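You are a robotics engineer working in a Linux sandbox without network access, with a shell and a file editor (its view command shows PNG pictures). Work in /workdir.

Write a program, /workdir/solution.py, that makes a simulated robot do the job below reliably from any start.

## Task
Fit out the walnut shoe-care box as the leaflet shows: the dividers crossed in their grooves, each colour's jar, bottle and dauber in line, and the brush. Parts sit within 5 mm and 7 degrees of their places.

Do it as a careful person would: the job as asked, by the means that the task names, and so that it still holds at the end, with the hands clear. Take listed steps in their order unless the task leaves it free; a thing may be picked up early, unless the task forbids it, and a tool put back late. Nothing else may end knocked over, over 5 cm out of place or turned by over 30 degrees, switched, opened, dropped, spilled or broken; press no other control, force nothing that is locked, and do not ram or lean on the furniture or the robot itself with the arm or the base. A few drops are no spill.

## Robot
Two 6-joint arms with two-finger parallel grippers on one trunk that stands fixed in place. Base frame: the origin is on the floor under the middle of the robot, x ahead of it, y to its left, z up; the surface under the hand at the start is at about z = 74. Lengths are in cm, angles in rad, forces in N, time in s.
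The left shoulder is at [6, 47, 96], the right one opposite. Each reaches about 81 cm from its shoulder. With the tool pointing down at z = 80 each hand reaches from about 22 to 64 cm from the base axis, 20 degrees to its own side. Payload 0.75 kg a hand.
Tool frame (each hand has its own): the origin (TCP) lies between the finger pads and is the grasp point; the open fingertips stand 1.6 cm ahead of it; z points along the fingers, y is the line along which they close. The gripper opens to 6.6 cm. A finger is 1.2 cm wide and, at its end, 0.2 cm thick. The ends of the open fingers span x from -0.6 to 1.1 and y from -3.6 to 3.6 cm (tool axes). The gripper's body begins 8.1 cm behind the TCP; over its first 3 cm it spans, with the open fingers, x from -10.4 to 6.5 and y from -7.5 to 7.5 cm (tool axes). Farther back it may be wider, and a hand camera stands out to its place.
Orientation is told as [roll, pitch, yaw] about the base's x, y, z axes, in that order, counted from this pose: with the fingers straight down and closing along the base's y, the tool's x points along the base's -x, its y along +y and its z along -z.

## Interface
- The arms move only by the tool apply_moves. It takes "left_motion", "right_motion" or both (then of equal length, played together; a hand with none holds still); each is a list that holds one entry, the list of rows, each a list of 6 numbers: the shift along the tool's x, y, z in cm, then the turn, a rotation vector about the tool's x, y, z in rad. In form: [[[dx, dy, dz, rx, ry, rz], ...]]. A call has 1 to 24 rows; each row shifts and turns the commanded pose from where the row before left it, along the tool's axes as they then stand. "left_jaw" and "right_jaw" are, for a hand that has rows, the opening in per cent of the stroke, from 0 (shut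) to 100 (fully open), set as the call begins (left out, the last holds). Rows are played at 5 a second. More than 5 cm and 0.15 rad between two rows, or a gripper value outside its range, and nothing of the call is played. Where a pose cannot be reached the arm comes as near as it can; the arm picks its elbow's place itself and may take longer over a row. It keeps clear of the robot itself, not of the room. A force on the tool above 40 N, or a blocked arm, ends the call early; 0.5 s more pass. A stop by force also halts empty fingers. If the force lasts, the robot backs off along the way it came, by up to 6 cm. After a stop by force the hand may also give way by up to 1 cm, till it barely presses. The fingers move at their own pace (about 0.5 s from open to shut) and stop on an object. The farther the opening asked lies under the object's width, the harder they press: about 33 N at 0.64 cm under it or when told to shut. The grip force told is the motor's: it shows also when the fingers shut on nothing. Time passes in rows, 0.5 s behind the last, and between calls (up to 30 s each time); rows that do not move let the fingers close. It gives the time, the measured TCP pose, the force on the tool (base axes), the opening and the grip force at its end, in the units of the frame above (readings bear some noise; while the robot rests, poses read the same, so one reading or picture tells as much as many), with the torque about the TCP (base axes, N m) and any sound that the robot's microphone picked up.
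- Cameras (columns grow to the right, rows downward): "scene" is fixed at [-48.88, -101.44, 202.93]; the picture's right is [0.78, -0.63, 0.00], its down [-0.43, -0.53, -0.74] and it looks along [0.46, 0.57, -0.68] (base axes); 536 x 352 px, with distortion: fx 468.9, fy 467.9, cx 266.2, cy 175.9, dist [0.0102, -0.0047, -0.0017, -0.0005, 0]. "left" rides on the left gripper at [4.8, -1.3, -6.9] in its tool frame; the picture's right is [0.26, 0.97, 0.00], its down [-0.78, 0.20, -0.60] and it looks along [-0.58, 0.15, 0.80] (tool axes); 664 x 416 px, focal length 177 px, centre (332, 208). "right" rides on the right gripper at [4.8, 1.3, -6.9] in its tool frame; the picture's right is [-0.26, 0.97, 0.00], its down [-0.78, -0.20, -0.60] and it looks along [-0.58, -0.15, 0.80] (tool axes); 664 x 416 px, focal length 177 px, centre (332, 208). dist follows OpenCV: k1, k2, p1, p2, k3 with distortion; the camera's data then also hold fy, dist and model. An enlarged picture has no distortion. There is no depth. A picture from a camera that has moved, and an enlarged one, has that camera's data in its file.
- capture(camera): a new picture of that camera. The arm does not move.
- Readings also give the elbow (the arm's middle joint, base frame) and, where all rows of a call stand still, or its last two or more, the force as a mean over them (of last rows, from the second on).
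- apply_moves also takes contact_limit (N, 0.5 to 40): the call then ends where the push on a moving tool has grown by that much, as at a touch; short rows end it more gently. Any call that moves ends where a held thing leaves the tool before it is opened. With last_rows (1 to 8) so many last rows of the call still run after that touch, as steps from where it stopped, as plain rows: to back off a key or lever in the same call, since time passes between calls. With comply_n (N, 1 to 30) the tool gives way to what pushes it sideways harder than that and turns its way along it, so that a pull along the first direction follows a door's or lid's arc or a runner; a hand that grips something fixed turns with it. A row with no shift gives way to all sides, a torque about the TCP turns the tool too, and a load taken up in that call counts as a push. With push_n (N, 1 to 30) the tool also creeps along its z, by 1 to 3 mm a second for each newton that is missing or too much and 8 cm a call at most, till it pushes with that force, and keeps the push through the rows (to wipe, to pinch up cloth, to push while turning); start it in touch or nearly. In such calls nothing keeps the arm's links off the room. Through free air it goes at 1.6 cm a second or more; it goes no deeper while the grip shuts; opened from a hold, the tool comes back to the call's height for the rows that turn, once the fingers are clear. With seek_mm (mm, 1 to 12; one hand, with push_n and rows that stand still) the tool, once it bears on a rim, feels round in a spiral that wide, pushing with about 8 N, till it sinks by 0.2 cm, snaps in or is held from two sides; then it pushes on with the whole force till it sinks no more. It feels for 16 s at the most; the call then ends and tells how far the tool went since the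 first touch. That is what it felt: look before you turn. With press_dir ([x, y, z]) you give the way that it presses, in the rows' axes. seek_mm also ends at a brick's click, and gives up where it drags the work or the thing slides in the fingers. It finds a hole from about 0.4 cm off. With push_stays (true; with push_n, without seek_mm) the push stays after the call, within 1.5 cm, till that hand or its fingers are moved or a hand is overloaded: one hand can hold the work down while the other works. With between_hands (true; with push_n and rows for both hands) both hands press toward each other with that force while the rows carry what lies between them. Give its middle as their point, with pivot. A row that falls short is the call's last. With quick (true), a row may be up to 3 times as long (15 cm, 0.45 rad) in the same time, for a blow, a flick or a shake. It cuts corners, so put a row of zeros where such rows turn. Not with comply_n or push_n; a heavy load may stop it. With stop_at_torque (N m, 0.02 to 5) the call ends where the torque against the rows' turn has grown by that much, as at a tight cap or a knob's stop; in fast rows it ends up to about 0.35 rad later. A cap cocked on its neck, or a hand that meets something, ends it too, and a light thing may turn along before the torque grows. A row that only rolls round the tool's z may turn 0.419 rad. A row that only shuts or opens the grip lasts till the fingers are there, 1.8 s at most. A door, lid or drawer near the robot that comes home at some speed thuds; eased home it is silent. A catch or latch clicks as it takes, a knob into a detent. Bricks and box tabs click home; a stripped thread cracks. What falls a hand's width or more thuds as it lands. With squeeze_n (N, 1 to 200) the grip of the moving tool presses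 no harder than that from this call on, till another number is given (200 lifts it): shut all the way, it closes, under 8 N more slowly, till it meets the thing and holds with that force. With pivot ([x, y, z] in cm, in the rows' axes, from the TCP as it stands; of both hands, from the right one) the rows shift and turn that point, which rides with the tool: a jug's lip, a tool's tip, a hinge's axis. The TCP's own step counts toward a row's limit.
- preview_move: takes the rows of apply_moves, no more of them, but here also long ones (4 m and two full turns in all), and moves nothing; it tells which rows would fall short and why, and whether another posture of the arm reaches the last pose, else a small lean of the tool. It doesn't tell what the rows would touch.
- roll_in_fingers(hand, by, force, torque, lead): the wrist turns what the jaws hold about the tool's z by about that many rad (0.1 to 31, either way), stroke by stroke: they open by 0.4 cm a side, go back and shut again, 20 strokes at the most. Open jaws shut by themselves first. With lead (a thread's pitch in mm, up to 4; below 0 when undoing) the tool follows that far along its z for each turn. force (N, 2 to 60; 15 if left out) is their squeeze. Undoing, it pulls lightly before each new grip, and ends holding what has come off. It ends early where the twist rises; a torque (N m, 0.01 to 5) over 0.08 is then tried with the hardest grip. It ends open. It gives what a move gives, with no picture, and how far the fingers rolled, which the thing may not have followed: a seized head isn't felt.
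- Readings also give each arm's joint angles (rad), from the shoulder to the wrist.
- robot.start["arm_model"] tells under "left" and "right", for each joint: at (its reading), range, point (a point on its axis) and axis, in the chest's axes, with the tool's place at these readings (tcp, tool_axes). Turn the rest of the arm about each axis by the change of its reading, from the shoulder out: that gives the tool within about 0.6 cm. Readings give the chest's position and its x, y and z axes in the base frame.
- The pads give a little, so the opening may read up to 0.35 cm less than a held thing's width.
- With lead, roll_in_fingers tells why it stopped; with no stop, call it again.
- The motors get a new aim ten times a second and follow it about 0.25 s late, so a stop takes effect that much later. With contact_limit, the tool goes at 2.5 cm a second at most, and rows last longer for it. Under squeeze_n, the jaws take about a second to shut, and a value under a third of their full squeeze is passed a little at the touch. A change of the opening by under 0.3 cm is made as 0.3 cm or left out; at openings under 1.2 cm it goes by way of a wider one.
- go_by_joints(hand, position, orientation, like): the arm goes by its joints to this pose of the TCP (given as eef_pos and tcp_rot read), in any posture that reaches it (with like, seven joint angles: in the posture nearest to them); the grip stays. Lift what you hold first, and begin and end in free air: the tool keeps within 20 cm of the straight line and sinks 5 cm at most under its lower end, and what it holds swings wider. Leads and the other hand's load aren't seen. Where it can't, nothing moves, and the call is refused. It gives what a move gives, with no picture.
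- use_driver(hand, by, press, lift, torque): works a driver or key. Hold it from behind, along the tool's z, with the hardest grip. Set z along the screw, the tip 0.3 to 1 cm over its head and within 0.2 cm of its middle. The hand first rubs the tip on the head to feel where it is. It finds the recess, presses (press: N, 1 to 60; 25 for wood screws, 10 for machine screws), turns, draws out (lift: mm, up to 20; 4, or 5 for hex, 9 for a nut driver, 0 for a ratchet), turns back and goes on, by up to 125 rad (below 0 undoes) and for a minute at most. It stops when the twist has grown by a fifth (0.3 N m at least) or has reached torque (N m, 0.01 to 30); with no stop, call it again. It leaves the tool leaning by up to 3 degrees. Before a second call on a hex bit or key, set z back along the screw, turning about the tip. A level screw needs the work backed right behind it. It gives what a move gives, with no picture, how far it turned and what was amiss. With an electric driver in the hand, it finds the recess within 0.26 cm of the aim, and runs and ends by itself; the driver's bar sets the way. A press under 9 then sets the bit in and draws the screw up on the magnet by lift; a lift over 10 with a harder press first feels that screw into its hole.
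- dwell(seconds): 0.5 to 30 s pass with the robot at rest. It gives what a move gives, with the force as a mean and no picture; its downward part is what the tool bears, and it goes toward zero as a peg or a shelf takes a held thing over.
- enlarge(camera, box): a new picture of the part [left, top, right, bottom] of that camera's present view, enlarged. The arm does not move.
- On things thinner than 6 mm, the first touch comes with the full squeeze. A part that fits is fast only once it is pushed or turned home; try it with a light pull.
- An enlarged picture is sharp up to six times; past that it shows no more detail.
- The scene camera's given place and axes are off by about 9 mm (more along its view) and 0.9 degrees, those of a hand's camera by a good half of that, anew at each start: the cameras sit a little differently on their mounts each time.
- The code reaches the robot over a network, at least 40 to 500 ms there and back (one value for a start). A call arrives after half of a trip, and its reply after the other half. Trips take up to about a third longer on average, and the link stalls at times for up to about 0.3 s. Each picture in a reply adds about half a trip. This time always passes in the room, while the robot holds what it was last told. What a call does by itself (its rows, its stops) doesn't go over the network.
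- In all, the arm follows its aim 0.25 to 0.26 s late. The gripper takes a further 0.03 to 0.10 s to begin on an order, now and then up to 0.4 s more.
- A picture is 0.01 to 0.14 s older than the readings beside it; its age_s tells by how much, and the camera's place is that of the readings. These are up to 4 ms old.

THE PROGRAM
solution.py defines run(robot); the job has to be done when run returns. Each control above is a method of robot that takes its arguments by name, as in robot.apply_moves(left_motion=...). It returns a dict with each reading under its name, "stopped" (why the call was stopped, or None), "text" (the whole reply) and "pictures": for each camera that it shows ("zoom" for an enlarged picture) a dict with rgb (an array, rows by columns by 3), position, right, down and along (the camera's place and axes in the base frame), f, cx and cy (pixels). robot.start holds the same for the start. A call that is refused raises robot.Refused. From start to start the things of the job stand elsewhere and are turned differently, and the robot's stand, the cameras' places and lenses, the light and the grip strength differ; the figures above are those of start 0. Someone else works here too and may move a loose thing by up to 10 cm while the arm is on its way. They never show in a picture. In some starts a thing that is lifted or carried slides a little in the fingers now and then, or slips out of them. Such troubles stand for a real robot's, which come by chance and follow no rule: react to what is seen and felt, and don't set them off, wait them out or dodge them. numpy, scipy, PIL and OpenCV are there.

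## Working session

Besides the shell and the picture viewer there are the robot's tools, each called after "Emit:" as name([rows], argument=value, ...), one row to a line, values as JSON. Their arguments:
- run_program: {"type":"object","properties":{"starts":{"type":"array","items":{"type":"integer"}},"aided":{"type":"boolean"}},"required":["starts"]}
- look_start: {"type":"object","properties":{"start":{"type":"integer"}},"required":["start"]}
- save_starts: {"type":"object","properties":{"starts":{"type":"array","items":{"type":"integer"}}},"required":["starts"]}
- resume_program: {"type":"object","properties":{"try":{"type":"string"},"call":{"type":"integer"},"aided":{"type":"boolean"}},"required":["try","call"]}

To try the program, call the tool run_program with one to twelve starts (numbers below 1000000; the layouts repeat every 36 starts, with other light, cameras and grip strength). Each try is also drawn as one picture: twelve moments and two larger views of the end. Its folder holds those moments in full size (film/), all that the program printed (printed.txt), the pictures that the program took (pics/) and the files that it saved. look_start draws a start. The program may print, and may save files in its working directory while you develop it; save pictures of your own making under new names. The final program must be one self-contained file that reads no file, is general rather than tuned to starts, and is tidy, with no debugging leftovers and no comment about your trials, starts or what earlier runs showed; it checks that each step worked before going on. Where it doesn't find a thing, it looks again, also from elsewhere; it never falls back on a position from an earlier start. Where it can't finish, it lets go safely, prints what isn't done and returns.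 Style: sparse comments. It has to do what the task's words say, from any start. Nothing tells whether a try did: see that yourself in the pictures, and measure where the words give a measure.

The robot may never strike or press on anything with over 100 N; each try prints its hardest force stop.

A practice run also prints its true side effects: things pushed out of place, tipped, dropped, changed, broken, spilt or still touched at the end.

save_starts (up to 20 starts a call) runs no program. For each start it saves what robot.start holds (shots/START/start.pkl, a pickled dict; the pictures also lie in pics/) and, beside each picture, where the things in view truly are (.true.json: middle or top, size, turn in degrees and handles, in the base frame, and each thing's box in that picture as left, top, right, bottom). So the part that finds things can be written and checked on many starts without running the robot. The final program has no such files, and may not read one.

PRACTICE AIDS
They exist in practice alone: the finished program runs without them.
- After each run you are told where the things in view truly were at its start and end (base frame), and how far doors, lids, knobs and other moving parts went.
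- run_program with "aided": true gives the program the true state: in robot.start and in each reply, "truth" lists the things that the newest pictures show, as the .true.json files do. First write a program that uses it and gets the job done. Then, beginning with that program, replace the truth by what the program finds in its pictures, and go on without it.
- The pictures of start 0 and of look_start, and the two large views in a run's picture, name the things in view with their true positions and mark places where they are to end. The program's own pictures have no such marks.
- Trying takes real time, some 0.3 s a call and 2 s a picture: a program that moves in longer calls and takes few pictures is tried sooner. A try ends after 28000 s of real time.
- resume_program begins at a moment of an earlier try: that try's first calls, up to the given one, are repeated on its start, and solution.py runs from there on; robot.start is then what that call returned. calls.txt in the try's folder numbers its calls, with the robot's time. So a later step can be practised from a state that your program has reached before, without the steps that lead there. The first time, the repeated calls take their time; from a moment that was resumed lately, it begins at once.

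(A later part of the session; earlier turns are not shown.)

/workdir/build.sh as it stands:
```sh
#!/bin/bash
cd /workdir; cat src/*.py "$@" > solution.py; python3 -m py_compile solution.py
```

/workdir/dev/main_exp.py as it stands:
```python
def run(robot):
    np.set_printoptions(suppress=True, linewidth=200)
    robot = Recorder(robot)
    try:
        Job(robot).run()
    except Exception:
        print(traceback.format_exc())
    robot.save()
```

Emit:
run_program(starts=[1,6,10,5], aided=true)

```text
start 1: the program ran to its end; ended at 125 s after 62 calls; force stops 0; side effects: valet long is still touched; picture: runs/018_start1/film.png
truly, at the start (base frame, cm): walnut shoe-care box middle [42.5, -3.6, 76.2], turned -82.0 degrees; long divider middle [26.3, -1.4, 76.5], turned -86.0 degrees; short divider middle [31.1, -25.8, 76.5], turned 11.0 degrees; short divider middle [31.9, -29.9, 76.5], turned 11.0 degrees; short divider middle [32.7, -34.0, 76.5], turned 11.0 degrees; black polish jar middle [42.1, 17.6, 76.6], turned -109.0 degrees; black tint bottle middle [31.1, 25.7, 78.2], turned 136.0 degrees; black dauber middle [56.8, -31.3, 79.8], turned -72.0 degrees; brown polish jar middle [26.9, 15.7, 76.6], turned 118.0 degrees; brown tint bottle middle [66.6, 21.1, 78.2], turned 167.0 degrees; brown dauber middle [48.8, -33.9, 79.8], turned -72.0 degrees; red polish jar middle [56.8, 5.2, 76.6], turned -18.0 degrees; red tint bottle middle [25.2, 33.7, 78.2], turned 83.0 degrees; red dauber middle [44.8, -35.2, 79.8], turned -72.0 degrees; blue polish jar middle [51.7, 25.7, 76.6], turned -166.0 degrees; blue tint bottle middle [40.8, 28.8, 78.2], turned 119.0 degrees
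truly, at the end (base frame, cm): walnut shoe-care box middle [42.5, -3.6, 76.2], turned -82.0 degrees; long divider middle [41.1, -1.0, 82.0], turned -82.0 degrees; short divider middle [31.1, -25.8, 76.5], turned 11.0 degrees; short divider middle [31.9, -29.9, 76.5], turned 11.0 degrees; short divider middle [32.7, -34.0, 76.5], turned 11.0 degrees; black polish jar middle [42.1, 17.6, 76.6], turned -109.0 degrees; black tint bottle middle [31.1, 25.7, 78.2], turned 136.0 degrees; black dauber middle [56.8, -31.3, 79.8], turned -72.0 degrees; brown polish jar middle [26.9, 15.7, 76.6], turned 118.0 degrees; brown tint bottle middle [66.6, 21.1, 78.2], turned 167.0 degrees; brown dauber middle [48.8, -33.9, 79.8], turned -72.0 degrees; red polish jar middle [56.8, 5.2, 76.6], turned -18.0 degrees; red dauber middle [44.8, -35.2, 79.8], turned -72.0 degrees; blue tint bottle middle [40.8, 28.8, 78.2], turned 119.0 degrees; blue dauber middle [52.8, -32.6, 79.8], turned -72.0 degrees; buffing brush middle [49.8, -23.9, 76.5], turned -83.0 degrees

start 6: the program ran to its end; ended at 149 s after 58 calls; force stops 0; side effects: valet long is still touched; picture: runs/018_start6/film.png
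truly, at the start (base frame, cm): walnut shoe-care box middle [52.4, 1.2, 76.2], turned -89.0 degrees; long divider middle [36.6, -0.2, 76.5], turned -105.0 degrees; short divider middle [39.0, -18.4, 76.5], turned -5.0 degrees; short divider middle [38.7, -22.6, 76.5], turned -5.0 degrees; short divider middle [38.3, -26.8, 76.5], turned -5.0 degrees; black polish jar middle [55.9, 23.3, 76.6], turned -120.0 degrees; black tint bottle middle [45.4, 34.1, 78.2], turned -127.0 degrees; black dauber middle [63.0, -28.8, 79.8], turned -100.0 degrees; brown polish jar middle [35.2, 25.6, 76.6], turned -97.0 degrees; brown tint bottle middle [67.1, 11.8, 78.2], turned -172.0 degrees; brown dauber middle [54.8, -27.3, 79.8], turned -100.0 degrees; red polish jar middle [65.1, 34.8, 76.6], turned 49.0 degrees; red tint bottle middle [64.0, 22.9, 78.2], turned -175.0 degrees; red dauber middle [50.6, -26.6, 79.8], turned -100.0 degrees; blue polish jar middle [47.3, 23.3, 76.6], turned -53.0 degrees; blue tint bottle middle [67.6, -7.9, 78.2], turned -101.0 degrees
truly, at the end (base frame, cm): walnut shoe-care box middle [52.4, 1.2, 76.2], turned -89.0 degrees; long divider middle [51.2, 3.9, 81.7], turned -89.0 degrees; short divider middle [39.0, -18.4, 76.5], turned -5.0 degrees; short divider middle [38.7, -22.6, 76.5], turned -5.0 degrees; short divider middle [38.3, -26.8, 76.5], turned -5.0 degrees; black polish jar middle [55.9, 23.3, 76.6], turned -120.0 degrees; black tint bottle middle [45.4, 34.1, 78.2], turned -127.0 degrees; black dauber middle [63.0, -28.8, 79.8], turned -100.0 degrees; brown polish jar middle [35.2, 25.6, 76.6], turned -97.0 degrees; brown tint bottle middle [67.1, 11.8, 78.2], turned -172.0 degrees; brown dauber middle [54.8, -27.3, 79.8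], turned -100.0 degrees; red polish jar middle [65.1, 34.8, 76.6], turned 49.0 degrees; red tint bottle middle [64.0, 22.9, 78.2], turned -175.0 degrees; red dauber middle [50.6, -26.6, 79.8], turned -100.0 degrees; blue polish jar middle [47.3, 23.3, 76.6], turned -53.0 degrees; blue tint bottle middle [67.6, -7.9, 78.2], turned -101.0 degrees

start 10: the program ran to its end; ended at 122 s after 60 calls; force stops 0; side effects: valet long is still touched; picture: runs/018_start10/film.png
truly, at the start (base frame, cm): walnut shoe-care box middle [52.7, -11.5, 76.2], turned -90.0 degrees; long divider middle [39.1, -15.8, 76.5], turned -82.0 degrees; short divider middle [39.2, -33.8, 76.5], turned 16.0 degrees; short divider middle [40.4, -37.9, 76.5], turned 16.0 degrees; short divider middle [41.6, -41.9, 76.5], turned 16.0 degrees; black polish jar middle [66.1, -20.2, 76.6], turned 80.0 degrees; black tint bottle middle [44.9, 14.5, 78.2], turned -58.0 degrees; black dauber middle [65.8, -44.2, 79.8], turned -90.0 degrees; brown polish jar middle [36.6, 9.8, 76.6], turned 14.0 degrees; brown tint bottle middle [64.8, 2.0, 78.2], turned 97.0 degrees; brown dauber middle [57.4, -44.3, 79.8], turned -90.0 degrees; red polish jar middle [67.4, -12.4, 76.6], turned -92.0 degrees; red tint bottle middle [37.8, 27.4, 78.2], turned 169.0 degrees; red dauber middle [53.2, -44.3, 79.8], turned -90.0 degrees; blue polish jar middle [71.3, 20.4, 76.6], turned -64.0 degrees; blue tint bottle middle [53.2, 13.6, 78.2], turned 41.0 degrees
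truly, at the end (base frame, cm): walnut shoe-care box middle [52.7, -11.5, 76.2], turned -90.0 degrees; long divider middle [51.7, -8.7, 81.6], turned -91.0 degrees; short divider middle [39.2, -33.8, 76.5], turned 16.0 degrees; short divider middle [40.4, -37.9, 76.5], turned 16.0 degrees; short divider middle [41.6, -41.9, 76.5], turned 16.0 degrees; black polish jar middle [66.1, -20.2, 76.6], turned 80.0 degrees; black tint bottle middle [44.9, 14.5, 78.2], turned -58.0 degrees; black dauber middle [65.8, -44.2, 79.8], turned -90.0 degrees; brown polish jar middle [36.6, 9.8, 76.6], turned 14.0 degrees; brown tint bottle middle [64.8, 2.0, 78.2], turned 97.0 degrees; brown dauber middle [57.4, -44.3, 79.8], turned -90.0 degrees; red polish jar middle [67.4, -12.4, 76.6], turned -92.0 degrees; red dauber middle [53.2, -44.3, 79.8], turned -90.0 degrees; blue polish jar middle [71.3, 20.4, 76.6], turned -64.0 degrees; blue tint bottle middle [53.2, 13.6, 78.2], turned 41.0 degrees; blue dauber middle [61.6, -44.3, 79.8], turned -90.0 degrees

start 5: the program ran to its end; ended at 155 s after 65 calls; force stops 0; side effects: valet long is still touched; valet long does not stay where it was left; picture: runs/018_start5/film.png
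truly, at the start (base frame, cm): walnut shoe-care box middle [48.3, -8.7, 76.2], turned 96.0 degrees; long divider middle [26.7, -7.3, 76.5], turned -89.0 degrees; short divider middle [29.5, -30.1, 76.5], turned -13.0 degrees; short divider middle [28.5, -34.2, 76.5], turned -13.0 degrees; short divider middle [27.6, -38.3, 76.5], turned -13.0 degrees; black polish jar middle [38.7, 15.4, 76.6], turned -133.0 degrees; black tint bottle middle [39.6, 23.9, 78.2], turned 46.0 degrees; black dauber middle [55.6, -40.0, 79.8], turned -92.0 degrees; brown polish jar middle [34.5, 5.8, 76.6], turned -83.0 degrees; brown tint bottle middle [47.5, 25.9, 78.2], turned -108.0 degrees; brown dauber middle [47.2, -39.8, 79.8], turned -92.0 degrees; red polish jar middle [58.6, 11.7, 76.6], turned -100.0 degrees; red tint bottle middle [56.7, 29.4, 78.2], turned 78.0 degrees; red dauber middle [43.0, -39.7, 79.8], turned -92.0 degrees; blue polish jar middle [58.4, 22.0, 76.6], turned 171.0 degrees; blue tint bottle middle [26.5, 25.6, 78.2], turned 40.0 degrees
truly, at the end (base frame, cm): walnut shoe-care box middle [48.3, -8.7, 76.2], turned 96.0 degrees; long divider middle [49.8, -11.3, 82.0], turned -85.0 degrees; short divider middle [29.5, -30.1, 76.5], turned -13.0 degrees; short divider middle [28.5, -34.2, 76.5], turned -13.0 degrees; short divider middle [27.6, -38.3, 76.5], turned -13.0 degrees; black polish jar middle [38.7, 15.4, 76.6], turned -133.0 degrees; black tint bottle middle [39.6, 23.9, 78.2], turned 46.0 degrees; black dauber middle [55.6, -40.0, 79.8], turned -92.0 degrees; brown polish jar middle [34.5, 5.8, 76.6], turned -83.0 degrees; brown tint bottle middle [47.5, 25.9, 78.2], turned -108.0 degrees; brown dauber middle [47.2, -39.8, 79.8],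 turned -92.0 degrees; red polish jar middle [58.6, 11.7, 76.6], turned -100.0 degrees; red tint bottle middle [56.7, 29.4, 78.2], turned 78.0 degrees; red dauber middle [43.0, -39.7, 79.8], turned -92.0 degrees; blue polish jar middle [58.4, 22.0, 76.6], turned 171.0 degrees; blue tint bottle middle [26.5, 25.6, 78.2], turned 40.0 degrees
```

```bash
cd /workdir; ls runs | tail -8; tail -20 runs/018_start1/log.txt; wc -l src/*.py dev/hook.py dev/main_exp.py
```

```text
016_start7
016_start8
016_start9
017_start1
018_start1
018_start10
018_start5
018_start6
   down [-0.05   0.038  0.275  0.005  0.02   0.002]
   opening 0.5 [-0.066 -0.004  0.295  0.001  0.022  0.002]
   [call 62 picture 22]
Traceback (most recent call last):
  File "solution.py", line 1609, in run
    Job(robot).run()
    ~~~~~~~~~~~~~~^^
  File "solution.py", line 1552, in run
    self.place(leg)
    ~~~~~~~~~~^^^^^
  File "solution.py", line 1504, in place
    goal = self.aim(leg)
  File "solution.py", line 1444, in aim
    self.see_held(shot)
    ~~~~~~~~~~~~~^^^^^^
  File "solution.py", line 1435, in see_held
    found = fits[fits[1].score > fits[0].score + 0.05]
            ~~~~^^^^^^^^^^^^^^^^^^^^^^^^^^^^^^^^^^^^^^
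TypeError: list indices must be integers or slices, not numpy.bool

  102 src/a_geometry.py
  240 src/b_shapes.py
  207 src/c_vision.py
  213 src/d_arm.py
  233 src/e_world.py
  264 src/f_bench.py
  117 src/g_plan.py
  188 src/h_job.py
   40 dev/hook.py
    8 dev/main_exp.py
 1612 total
```

```bash
cd /workdir; cat src/h_job.py dev/main_exp.py dev/hook.py
```

```text
# ---------------------------------------------------------------- the job

class Mishap(Exception):
    """A step didn't work as planned."""


class BoxMoved(Mishap):
    pass


class Job:
    def __init__(self, robot):
        self.bench = Bench(robot)
        self.planner = Planner(self.bench)

    def pick(self, leg):
        bench, arm, part, kind = self.bench, leg.arm, leg.part, leg.part.kind
        bench.call(arm)
        arm.jaw = OPEN
        T = bench.where(part) @ leg.turns[0]
        tip = carry(T @ leg.grasp, (PAD, 0, TIP))[2]
        above = max(1.0, (carry(T, kind.balls[:, :3])[:, 2] + kind.balls[:, 3]).max() - tip) + 0.6
        bench.travel(arm, arm.angles(shifted(T @ leg.grasp, (above + 2.5) * UP))[0])
        shot = bench.shoot(arm)
        if bench.box_share(shot) > 0.3:
            bench.see_box(shot)
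        score, seen = bench.measure(part, bench.where(part) @ leg.turns[0], [shot], 0.3)
        print("  pick", kind.name, arm.hand, "score", round(score, 2), "off", gap(T, seen).round(2), "lean", round(math.degrees(math.acos(-(T @ leg.grasp)[2, 2]))), "relay" * leg.relay)  # dbg
        if score < 0.35:
            part.T = None
            raise Mishap("the %s isn't where it was" % kind.name)
        bench.put(part, seen)
        goal = seen @ leg.grasp
        arm.jaw = kind.opening
        arm.glide(shifted(goal, above * UP))
        arm.settle(goal, CONTACT, 0.15)
        arm.glide(goal, 1.0)
        arm.settle(goal, CONTACT, 0.1)
        grasp = inv(seen) @ arm.tool
        print("   down", gap(arm.tool, goal).round(3))  # dbg
        arm.grip(0)
        print("   opening", arm.opening, gap(arm.tool, goal).round(3))  # dbg
        if not kind.width - 0.55 < arm.opening < kind.width + 0.3:
            raise Mishap("the fingers missed the %s" % kind.name)
        grasp = grasp @ pose((0, carry(inv(grasp), carry(leg.grasp, CONTACT))[1], 0))
        arm.held, part.T = (part, grasp), None
        arm.glide(shifted(arm.tool, LIFT * UP), 1.2)

    def see_held(self, shot):
        """Measures how the part sits in the fingers."""
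        arm = shot.arm
        part, grasp = arm.held
        T, fits = shot.tool @ inv(grasp), []
        for scale in (1, 4):
            freedom = loose(carry(shot.tool, CONTACT), (0.2 * scale, 0.05, 0.2 * scale), (0.015, 0.04 * scale, 0.012), shot.tool[:3, :3])
            fits.append(fit([(shot, part.kind.shape, T)], freedom, self.bench.things()))
        found = fits[fits[1].score > fits[0].score + 0.05]
        print("   held", [round(f.score, 2) for f in fits], found.count, gap(inv(shot.tool) @ T, inv(shot.tool) @ found.motion @ T).round(3))  # dbg
        if found.score > 0.25:
            arm.held = part, inv(found.motion @ T) @ shot.tool

    def aim(self, leg):
        """Looks at the seat and the part in the fingers; gives the tool's pose that seats the part."""
        bench, arm = self.bench, leg.arm
        shot = bench.shoot(arm)
        self.see_held(shot)
        box = bench.see_box(shot) if bench.box_share(shot) > 0.05 else None
        if box is None and leg.seat.boxed:
            raise BoxMoved("the box isn't where it was")
        return (box @ leg.seat.T if leg.seat.boxed else leg.seat.T) @ leg.turns[1] @ arm.held[1]

    def work_in(self, arm, goal, start, end, rows, sway):
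        """Lowers the part from one height over its seat to another, swaying it lightly so that it finds its way."""
        part, grasp = arm.held
        foot = inv(grasp)[:3, 3]
        axes = (goal @ inv(grasp))[:2, :2]
        light = arm.nimble(arm.angles(goal)[0], foot)
        sway = sway * np.array([1, 1, 0.0 if part.kind.round else 0.08])
        path = [arm.now]
        for k in range(1, rows + 1):
            wave = sway * np.sin(2 * np.pi * k / np.array([17, 7.3, 11.5])) * min(1, (rows - k) / 2)
            c = arm.angles(shifted(goal, (start + (end - start) * k / rows) * UP))[0]
            path.append(c + light @ np.r_[axes @ wave[:2], wave[2]])
        arm.track(np.array(path))
        left = (carry(arm.tool, CONTACT) - carry(goal, CONTACT))[2]
        print("   work", round(start, 1), round(end, 1), "left", round(left, 2), gap(arm.tool, goal).round(3))  # dbg
        return left

    def insert(self, leg):
        """Works a divider or a dauber into its narrow seat; lifts it and aims again while it stays on the rim."""
        arm, depth = leg.arm, RIM - FLOOR
        for sway in (0.12, 0.18, 0.12, 0.25, 0.18, 0.3):
            goal = self.aim(leg)
            foot = inv(arm.held[1])[:3, 3]
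            arm.settle(shifted(goal, (depth + 0.5) * UP), foot, 0.06)
            print("   hover", gap(arm.tool, shifted(goal, (depth + 0.5) * UP)).round(3))  # dbg
            self.work_in(arm, goal, depth + 0.3, depth - 0.6, 20, sway)
            if self.work_in(arm, goal, depth - 0.6, depth - 1.1, 14, sway) < depth - 0.6:
                for start, end in ((depth - 1.1, -0.3), (-0.3, -0.7)):
                    if self.work_in(arm, goal, start, end, 18, 0.08 if start > 0 else 0.15) < 0.2:
                        return goal
            arm.glide(shifted(goal, (depth + 1.6) * UP), 1.0, False)
            goal = self.aim(leg)
            arm.glide(shifted(goal, (depth + 0.5) * UP), 1.0)
        raise Mishap("the %s doesn't go in" % leg.part.kind.name)

    def lower(self, leg, goal, depth):
        arm = leg.arm
        for _ in range(4):
            arm.settle(shifted(goal, (depth + 0.5) * UP), inv(arm.held[1])[:3, 3], 0.1)
            arm.glide(shifted(goal, -0.15 * UP), 0.8, False)
            left = (carry(arm.tool, CONTACT) - carry(goal, CONTACT))[2]
            print("   down", gap(arm.tool, goal).round(3))  # dbg
            if left < 0.12 or self.work_in(arm, goal, -0.15, -0.55, 8, 0.1 if leg.seat.boxed else 0) < 0.3:
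                return goal
            arm.glide(shifted(goal, (depth + 1.6) * UP), 1.0, False)
            goal = self.aim(leg)
            arm.glide(shifted(goal, (depth + 0.5) * UP), 1.0)
        raise Mishap("the %s doesn't go down" % leg.part.kind.name)

    def place(self, leg):
        bench, arm, part, kind = self.bench, leg.arm, leg.part, leg.part.kind
        depth = RIM - FLOOR if leg.seat.boxed else 0.0
        goal = bench.where(leg.seat) @ leg.turns[1] @ arm.held[1]
        bench.travel(arm, arm.angles(shifted(goal, (depth + 1.8) * UP))[0])
        goal = self.aim(leg)
        arm.glide(shifted(goal, (depth + 0.5) * UP), 1.0)
        goal = self.insert(leg) if leg.seat.boxed and kind.size[1] < 3 else self.lower(leg, goal, depth)
        bench.put(part, goal @ inv(arm.held[1]))
        self.release(arm)
        shot = bench.shoot(arm)
        bench.anchor(shot)
        score, seen = bench.measure(part, bench.where(part), [shot], 0.25, 0.03)
        bench.put(part, seen)
        print("  placed", kind.name, round(score, 2), gap(leg.seat.T @ leg.turns[1], part.T).round(3))  # dbg
        if score < 0.3:
            part.T = None
        elif not leg.relay:
            part.seat = leg.seat

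    def release(self, arm):
        width, arm.held = arm.opening, None
        arm.grip(min(OPEN, width + 1.0))
        arm.glide(shifted(arm.tool, 2.2 * UP), 1.0)
        arm.jaw = OPEN
        arm.glide(shifted(arm.tool, 3 * UP), 2.0)

    def inspect(self):
        """Checks the seated parts from two sides."""
        bench, shots = self.bench, []
        for _ in range(2):
            shots.append(bench.view(bench.box[:3, 3] + 4 * UP, 17, shots))
            if not bench.anchor(shots[-1]):
                raise BoxMoved("the box isn't where it was")
        for part in [p for p in bench.parts if p.seat]:
            score, seen = bench.measure(part, bench.where(part), shots, 0.2, 0.03)
            off = min((gap(part.seat.T @ t, inv(bench.box) @ seen) for t in part.kind.turns), key=lambda d: abs(d[5]))
            print("  inspect", part.kind.name, round(score, 2), off.round(3))  # dbg

    def run(self):
        bench = self.bench
        bench.survey()
        for step in STEPS:
            for _ in range(16):
                seats = [seat for seat in step if not any(p.seat is seat for p in bench.parts)]
                if not seats:
                    break
                for part in bench.parts:
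                    if part.T is None and not bench.locate(part):
                        raise Mishap("can't find the " + part.kind.name)
                leg = self.planner.next_leg(seats)
                try:
                    self.pick(leg)
                    self.place(leg)
                except (Mishap, Stopped) as trouble:
                    print("MISHAP", trouble, "opening", leg.arm.opening, leg.arm.tool[:3, 3].round(1))  # dbg
                    arm = leg.arm
                    if arm.held and arm.opening > leg.part.kind.width - 0.45:
                        raise
                    if arm.held:
                        leg.part.last = carry(arm.tool @ inv(arm.held[1]), leg.part.kind.middle)
                    self.release(arm)
                    arm.sync()
            self.inspect()
        for arm in bench.arms:
            bench.park(arm)
def run(robot):
    np.set_printoptions(suppress=True, linewidth=200)
    robot = Recorder(robot)
    try:
        Job(robot).run()
    except Exception:
        print(traceback.format_exc())
    robot.save()


# ---- development hook
import pickle, sys, time, traceback
_log = open('log.txt', 'w')
def print(*a):
    _log.write(' '.join(str(x) for x in a) + '\n'); _log.flush()
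class Recorder:
    def __init__(self, robot):
        self.robot, self.start, self.Refused, self.calls = robot, robot.start, robot.Refused, []
        self.truth = {}
        self.keep(robot.start)
    def keep(self, r):
        for i, t in enumerate(r.get('truth', [])): self.truth[t['name']] = t
    def __getattr__(self, name):
        def call(**k):
            r = getattr(self.robot, name)(**k)
            slim = {a: b for a, b in r.items() if a != 'pictures'}
            slim['pictures'] = {c: dict(p, rgb=cv2.imencode('.jpg', p['rgb'], [cv2.IMWRITE_JPEG_QUALITY, 96, cv2.IMWRITE_JPEG_SAMPLING_FACTOR, cv2.IMWRITE_JPEG_SAMPLING_FACTOR_444])[1]) for c, p in r.get('pictures', {}).items()}
            self.calls.append((name, k, slim)); self.keep(r)
            if r.get('stopped'): print('   STOP', len(self.calls), r['stopped'])
            if name in ('capture', 'enlarge'):
                _pictures[0] += 1; print('   [call %d picture %d]' % (len(self.calls), _pictures[0]))
            return r
        return call
    def save(self, **more):
        pickle.dump(dict(start=self.start, calls=self.calls, fits=_fits, **more), open('rec.pkl', 'wb'))
_plain_fit, _fits = fit, {}
def fit(sights, freedom, blockers=(), coarse=True):
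    found = _plain_fit(sights, freedom, blockers, coarse)
    for view, shape, T in sights:
        if hasattr(view, 'number') and view.number > 20:
            U = found.motion @ T
            E = shape.edges(carry(inv(U), view.eye), U[2, :3])
            _fits.setdefault(view.number, []).append(view.project(carry(U, E[:, :3])).astype(np.float32))
    return found
_plain_init, _pictures = Shot.__init__, [0]
def _numbered(self, *a, **k):
    _plain_init(self, *a, **k); self.number = _pictures[0]
Shot.__init__ = _numbered
```

```bash
cd /workdir; sed -i 's/fits\[fits\[1\].score > fits\[0\].score + 0.05\]/fits[int(fits[1].score > fits[0].score + 0.05)]/' src/h_job.py; ./build.sh dev/hook.py dev/main_exp.py; cat src/a_geometry.py src/d_arm.py
```

```text
"""Fits out the shoe-care box: dividers, jars, bottles, daubers, brush. Lengths in cm."""
import functools
import itertools
import math

import cv2
import numpy as np
from scipy.spatial.transform import Rotation

TABLE = 74.0
UP = np.array([0.0, 0.0, 1.0])
DOWN_TOOL = np.diag([-1.0, 1.0, -1.0])
HANDS = ("left", "right")
RNG = np.random.default_rng(0)


# ---------------------------------------------------------------- geometry

def unit(v):
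    v = np.asarray(v, float)
    return v / np.maximum(np.linalg.norm(v, axis=-1, keepdims=True), 1e-12)


def turn(w):
    return Rotation.from_rotvec(w).as_matrix()


def turn_of(R):
    return Rotation.from_matrix(R).as_rotvec()


def pose(p=(0, 0, 0), R=None):
    T = np.eye(4)
    T[:3, 3] = p
    if R is not None:
        T[:3, :3] = R
    return T


def planar(x, y, z, yaw):
    return pose((x, y, z), turn([0, 0, yaw]))


def inv(T):
    out = np.zeros_like(T)
    Rt = np.swapaxes(T[..., :3, :3], -1, -2)
    out[..., :3, :3] = Rt
    out[..., :3, 3] = -(Rt @ T[..., :3, 3:])[..., 0]
    out[..., 3, 3] = 1
    return out


def carry(T, X):
    return np.asarray(X, float) @ np.swapaxes(T[..., :3, :3], -1, -2) + (T[..., None, :3, 3] if T.ndim > 2 else T[:3, 3])


def shifted(T, d):
    out = T.copy()
    out[..., :3, 3] += d
    return out


def about(point, w, shift=(0, 0, 0)):
    R = turn(w)
    return pose(np.asarray(point) - R @ point + shift, R)


def gap(A, B):
    """Shift and turn, in base axes, that lead from pose A to pose B."""
    return np.r_[B[:3, 3] - A[:3, 3], turn_of(B[:3, :3] @ A[:3, :3].T)]


def between(A, B, t):
    d = gap(A, B) * t
    return pose(A[:3, 3] + d[:3], turn(d[3:]) @ A[:3, :3])


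def heading(v):
    return math.atan2(v[1], v[0])


def tool_pose(p, azimuth, lean=0.0, roll=0.0):
    return pose(p, turn([0, 0, azimuth]) @ turn([0, -lean, 0]) @ DOWN_TOOL @ turn([0, 0, roll]))


class Freedom:
    """Small motions about a centre that a pose is unsure by: shift and turn, one standard deviation a column."""

    def __init__(self, centre, basis):
        self.centre, self.basis = np.asarray(centre, float), basis

    def motion(self, a):
        d = self.basis @ a
        return about(self.centre, d[3:], d[:3])

    def flow(self, X):
        return np.cross(self.basis[3:].T[None], (X - self.centre)[:, None]) + self.basis[:3].T[None]


def loose(centre, shifts, turns, axes=np.eye(3)):
    sizes = np.r_[np.broadcast_to(shifts, 3), np.broadcast_to(turns, 3)]
    return Freedom(centre, (np.kron(np.eye(2), axes) * sizes)[:, sizes > 0])


# ---------------------------------------------------------------- arms

JOINTS = [0, 1, 3, 4, 5, 6]
LINK_TO_TOOL = np.array([[0.0, 0, 1], [0, 1, 0], [-1, 0, 0]])
STRAIGHTEST = 0.25
OPEN = 6.6


def spin(axis, angle):
    R = np.zeros(np.shape(angle) + (3, 3))
    i, j = (axis + 1) % 3, (axis + 2) % 3
    R[..., axis, axis] = 1
    R[..., i, i] = R[..., j, j] = np.cos(angle)
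    R[..., j, i] = np.sin(angle)
    R[..., i, j] = -np.sin(angle)
    return R


class Linkage:
    """Closed-form kinematics in the angles waist, shoulder, elbow bend, forearm roll, wrist pitch, roll."""

    def __init__(self, model, chest):
        points = carry(chest, np.array(model["point"])[JOINTS])
        tool = chest @ pose(model["tcp"], Rotation.from_matrix(np.array(model["tool_axes"]).T).as_matrix())
        self.shoulder = points[1]
        self.upper, self.fore = np.linalg.norm(points[2] - points[1]), np.linalg.norm(points[4] - points[2])
        self.hand = np.linalg.norm(tool[:3, 3] - points[4])
        c, _ = self.solve(tool)
        fore = spin(2, c[0]) @ spin(1, c[1] + c[2])
        axes = [UP, fore[:, 1], fore[:, 1], fore[:, 0], (fore @ spin(0, c[3]))[:, 1], tool[:3, 2]]
        self.sign = np.sign((np.array(model["axis"])[JOINTS] @ chest[:3, :3].T * axes).sum(1))
        self.zero = c - self.sign * np.array(model["at"])[JOINTS]
        self.low, self.high = np.sort(np.array(model["range"])[JOINTS].T * self.sign + self.zero, axis=0)

    def forward(self, c):
        c = np.asarray(c, float)
        upper = spin(2, c[..., 0]) @ spin(1, c[..., 1])
        fore = upper @ spin(1, c[..., 2])
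        hand = fore @ spin(0, c[..., 3]) @ spin(1, c[..., 4]) @ spin(0, c[..., 5])
        T = np.zeros(c.shape[:-1] + (4, 4))
        T[..., :3, :3], T[..., 3, 3] = hand @ LINK_TO_TOOL, 1
        T[..., :3, 3] = self.shoulder + self.upper * upper[..., 0] + self.fore * fore[..., 0] + self.hand * hand[..., 0]
        return T

    def solve(self, T):
        """The angles for a pose, and by how much the arm falls short of it."""
        w = T[..., :3, 3] - self.hand * T[..., :3, 2] - self.shoulder
        radius, reach = np.hypot(w[..., 0], w[..., 1]), np.linalg.norm(w, axis=-1)
        a, b = self.upper, self.fore
        bend = np.arccos(np.clip((reach ** 2 - a * a - b * b) / (2 * a * b), -1, math.cos(STRAIGHTEST)))
        short = np.maximum(reach - np.sqrt(a * a + b * b + 2 * a * b * np.cos(bend)), 0)
        waist = np.arctan2(w[..., 1], w[..., 0])
        lift = -np.arctan2(w[..., 2], radius) - np.arctan2(b * np.sin(bend), a + b * np.cos(bend))
        M = np.swapaxes(spin(2, waist) @ spin(1, lift + bend), -1, -2) @ T[..., :3, :3] @ LINK_TO_TOOL.T
        return np.stack([waist, lift, bend, np.arctan2(M[..., 1, 0], -M[..., 2, 0]),
                         np.arccos(np.clip(M[..., 0, 0], -1, 1)), np.arctan2(M[..., 0, 1], M[..., 0, 2])], -1), short


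def picture_pose(picture):
    axes = np.array([picture["right"], picture["down"], picture["along"]]).T
    return pose(picture["position"], Rotation.from_matrix(axes).as_matrix())


class Stopped(Exception):
    """A move ended early."""


class Arm:
    """One arm: its calibration, and moves that allow for the friction in its joints."""

    def __init__(self, robot, hand):
        self.robot, self.hand = robot, hand
        start = robot.start
        self.links = Linkage(start["arm_model"][hand], pose(start["chest position"], np.array(start["chest axes"]).T))
        self.side = np.sign(self.links.shoulder[1])
        self.error = np.zeros(12)  # joint offsets, the fingers' shift, the camera's turn
        self.lag = {1: np.array([2.5, 13, 7, 2, 3, 2]) / 1000, -1: np.array([-2.5, -30, -7, -2, -3, -2]) / 1000}
        self.way = np.ones(6, int)
        self.cast = np.ones(3)
        self.level = 150.0
        self.jaw, self.held = OPEN, None
        self.note(start)
        self.command = self.reading
        self.mount = inv(self.reading) @ picture_pose(start["pictures"][hand])

    def note(self, reply):
        self.reply = reply
        R = Rotation.from_euler("xyz", reply[self.hand + "_tcp_rot"]).as_matrix() @ DOWN_TOOL
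        self.reading = pose(reply[self.hand + "_eef_pos"], R)
        self.opening = reply[self.hand + "_opening"]

    def true_pose(self, c, error=None):
        error = self.error if error is None else error
        return self.links.forward(c + error[:6]) @ pose(error[6:9])

    def camera(self, c, error=None):
        error = self.error if error is None else error
        return self.true_pose(c, error) @ about((PAD, 0, TIP), error[9:]) @ self.mount

    def angles(self, T):
        c, short = self.links.solve(T @ pose(-self.error[6:9]))
        return c - self.error[:6], short

    @property
    def now(self):
        return self.links.solve(self.reading)[0]

    @property
    def tool(self):
        return self.true_pose(self.now)

    def strain(self, T):
        """How awkward poses are for this arm; infinite where it can't take them."""
        c, short = self.angles(T)
        fair = (short < 1e-6) & (c > self.links.low + 0.05).all(-1) & (c < self.links.high - 0.05).all(-1)
        fair &= (c[..., 2] > 0.36) & (c[..., 4] > 0.3) & (np.abs(c[..., 3]) < 1.9)
        cost = (8 * np.maximum(0.95 - c[..., 2], 0) ** 2 + 6 * np.maximum(0.7 - c[..., 4], 0) ** 2
                + 0.3 * c[..., 3] ** 2 + 0.04 * c[..., 5] ** 2 + np.maximum(c[..., 2] - 2, 0) ** 2)
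        return np.where(fair, cost, np.inf)

    def load(self, c):
        """The shoulder's friction in lifting grows with the arm's reach."""
        reach = self.links.upper * math.cos(c[1]) + self.links.fore * math.cos(c[1] + c[2])
        return np.array([1, max(0.3, (reach - 12) / 42), 1, 1, 1, 1])

    def lead(self, c, way):
        return np.where(way > 0, self.lag[1], self.lag[-1] * self.load(c))

    def sync(self):
        """An absolute order to where the arm stands; after it the commanded pose is the one that is read."""
        reply = self.reply
        self.note(self.robot.go_by_joints(hand=self.hand, position=list(reply[self.hand + "_eef_pos"]),
                                          orientation=list(reply[self.hand + "_tcp_rot"]), like=list(reply[self.hand + "_joint angles"])))
        self.command = self.reading

    def play(self, poses, **options):
        """Sends commanded poses, one a row."""
        for first in range(0, len(poses), 24):
            rows, before = [], self.command
            for T in poses[first:first + 24]:
                step = inv(before) @ T
                rows.append(np.r_[step[:3, 3], turn_of(step[:3, :3])].tolist())
                before = T
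            orders = {self.hand + "_motion": [rows], self.hand + "_jaw": float(np.clip(self.jaw / OPEN * 100, 0, 100))}
            self.note(self.robot.apply_moves(**orders, **options))
            self.command = before
            if self.reply["stopped"]:
                self.command = self.reading
                raise Stopped(self.reply["stopped"])

    def drive(self, commands):
        """Sends commanded angles, one set a row, with rows between where a step is too long."""
        poses, before = [], self.command
        for T in self.links.forward(commands):
            d = gap(before, T)
            parts = math.ceil(max(np.linalg.norm(d[:3]) / 4.8, np.linalg.norm(d[3:]) / 0.145, 1e-9))
            poses += [between(before, T, (k + 1) / parts) for k in range(parts)]
            before = T
        self.play(poses)

    def track(self, rows):
        """Moves through angles, one set a row; each joint's command runs ahead by what its friction takes."""
        commands, anchor, moved = [], rows[0], np.zeros(6, bool)
        for c in rows[1:]:
            turned = np.abs(c - anchor) > 0.001
            self.way = np.where(turned, np.sign(c - anchor), self.way).astype(int)
            anchor, moved = np.where(turned, c, anchor), moved | turned
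            commands.append(c + self.lead(c, self.way))
        self.drive(commands + commands[-1:])
        return moved

    def follow(self, path, pace=4.0, learn=True):
        path = np.vstack([self.now, path])
        steps = np.diff(path, axis=0)
        lengths = np.maximum(np.linalg.norm(np.diff(self.links.forward(path)[:, :3, 3], axis=0), axis=1),
                             np.maximum(28 * np.linalg.norm(steps, axis=1), 1e-6))
        along, marks = np.r_[0, np.cumsum(lengths)], [0.0]
        while marks[-1] < along[-1]:
            marks.append(marks[-1] + min(pace, 0.3 * pace + 0.7 * marks[-1], 0.15 * pace + 0.45 * (along[-1] - marks[-1])))
        moved = self.track(np.array([np.interp(marks, along, joint) for joint in path.T]).T)
        if learn:
            miss = np.clip(path[-1] - self.now, -0.02, 0.02) * moved * (0.6, 0.7, 0.5, 0.3, 0.3, 0.3)
            for way, scale in ((1, 1), (-1, self.load(path[-1]))):
                lag = self.lag[way] + np.where(self.way == way, miss / scale, 0)
                self.lag[way] = way * np.clip(way * lag, -0.002, (0.012, 0.06, 0.025, 0.012, 0.012, 0.012))

    def nimble(self, c, point):
        """Angles that shift a point of the tool by 1 cm in x and in y, or turn it about the vertical, by waist and wrist alone."""
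        here = self.true_pose(c) @ pose(point)
        slopes = np.array([gap(here, self.true_pose(c + 1e-4 * e) @ pose(point)) for e in np.eye(6)]).T / 1e-4
        weights = np.array([1, 1, 0.1, 1, 1, 8])[:, None]
        light = slopes * weights * (1, 0, 0, 1, 1, 1)
        return (np.linalg.solve(light.T @ light + 0.3 * np.eye(6), light.T) * weights.T)[:, [0, 1, 5]]

    def glide(self, T, pace=2.0, learn=True):
        """Moves the tool along a straight line to a true pose."""
        here = self.tool
        count = 1 + int(np.linalg.norm(T[:3, 3] - here[:3, 3]) / 1.5)
        self.follow(self.angles(np.array([between(here, T, (k + 1) / count) for k in range(count)]))[0], pace, learn)

    def settle(self, T, point, across=0.1, tries=3):
        """Trims the level place of a point of the tool, and its heading, without turning the heavy joints back."""
        for _ in range(tries):
            d = gap(self.tool @ pose(point), T @ pose(point))
            if math.hypot(d[0], d[1]) < across and abs(d[5]) < 0.008:
                return
            self.follow([self.now + self.nimble(self.now, point) @ d[[0, 1, 5]]])

    def grip(self, width):
        self.jaw = width
        self.play([self.command] * 2)
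```

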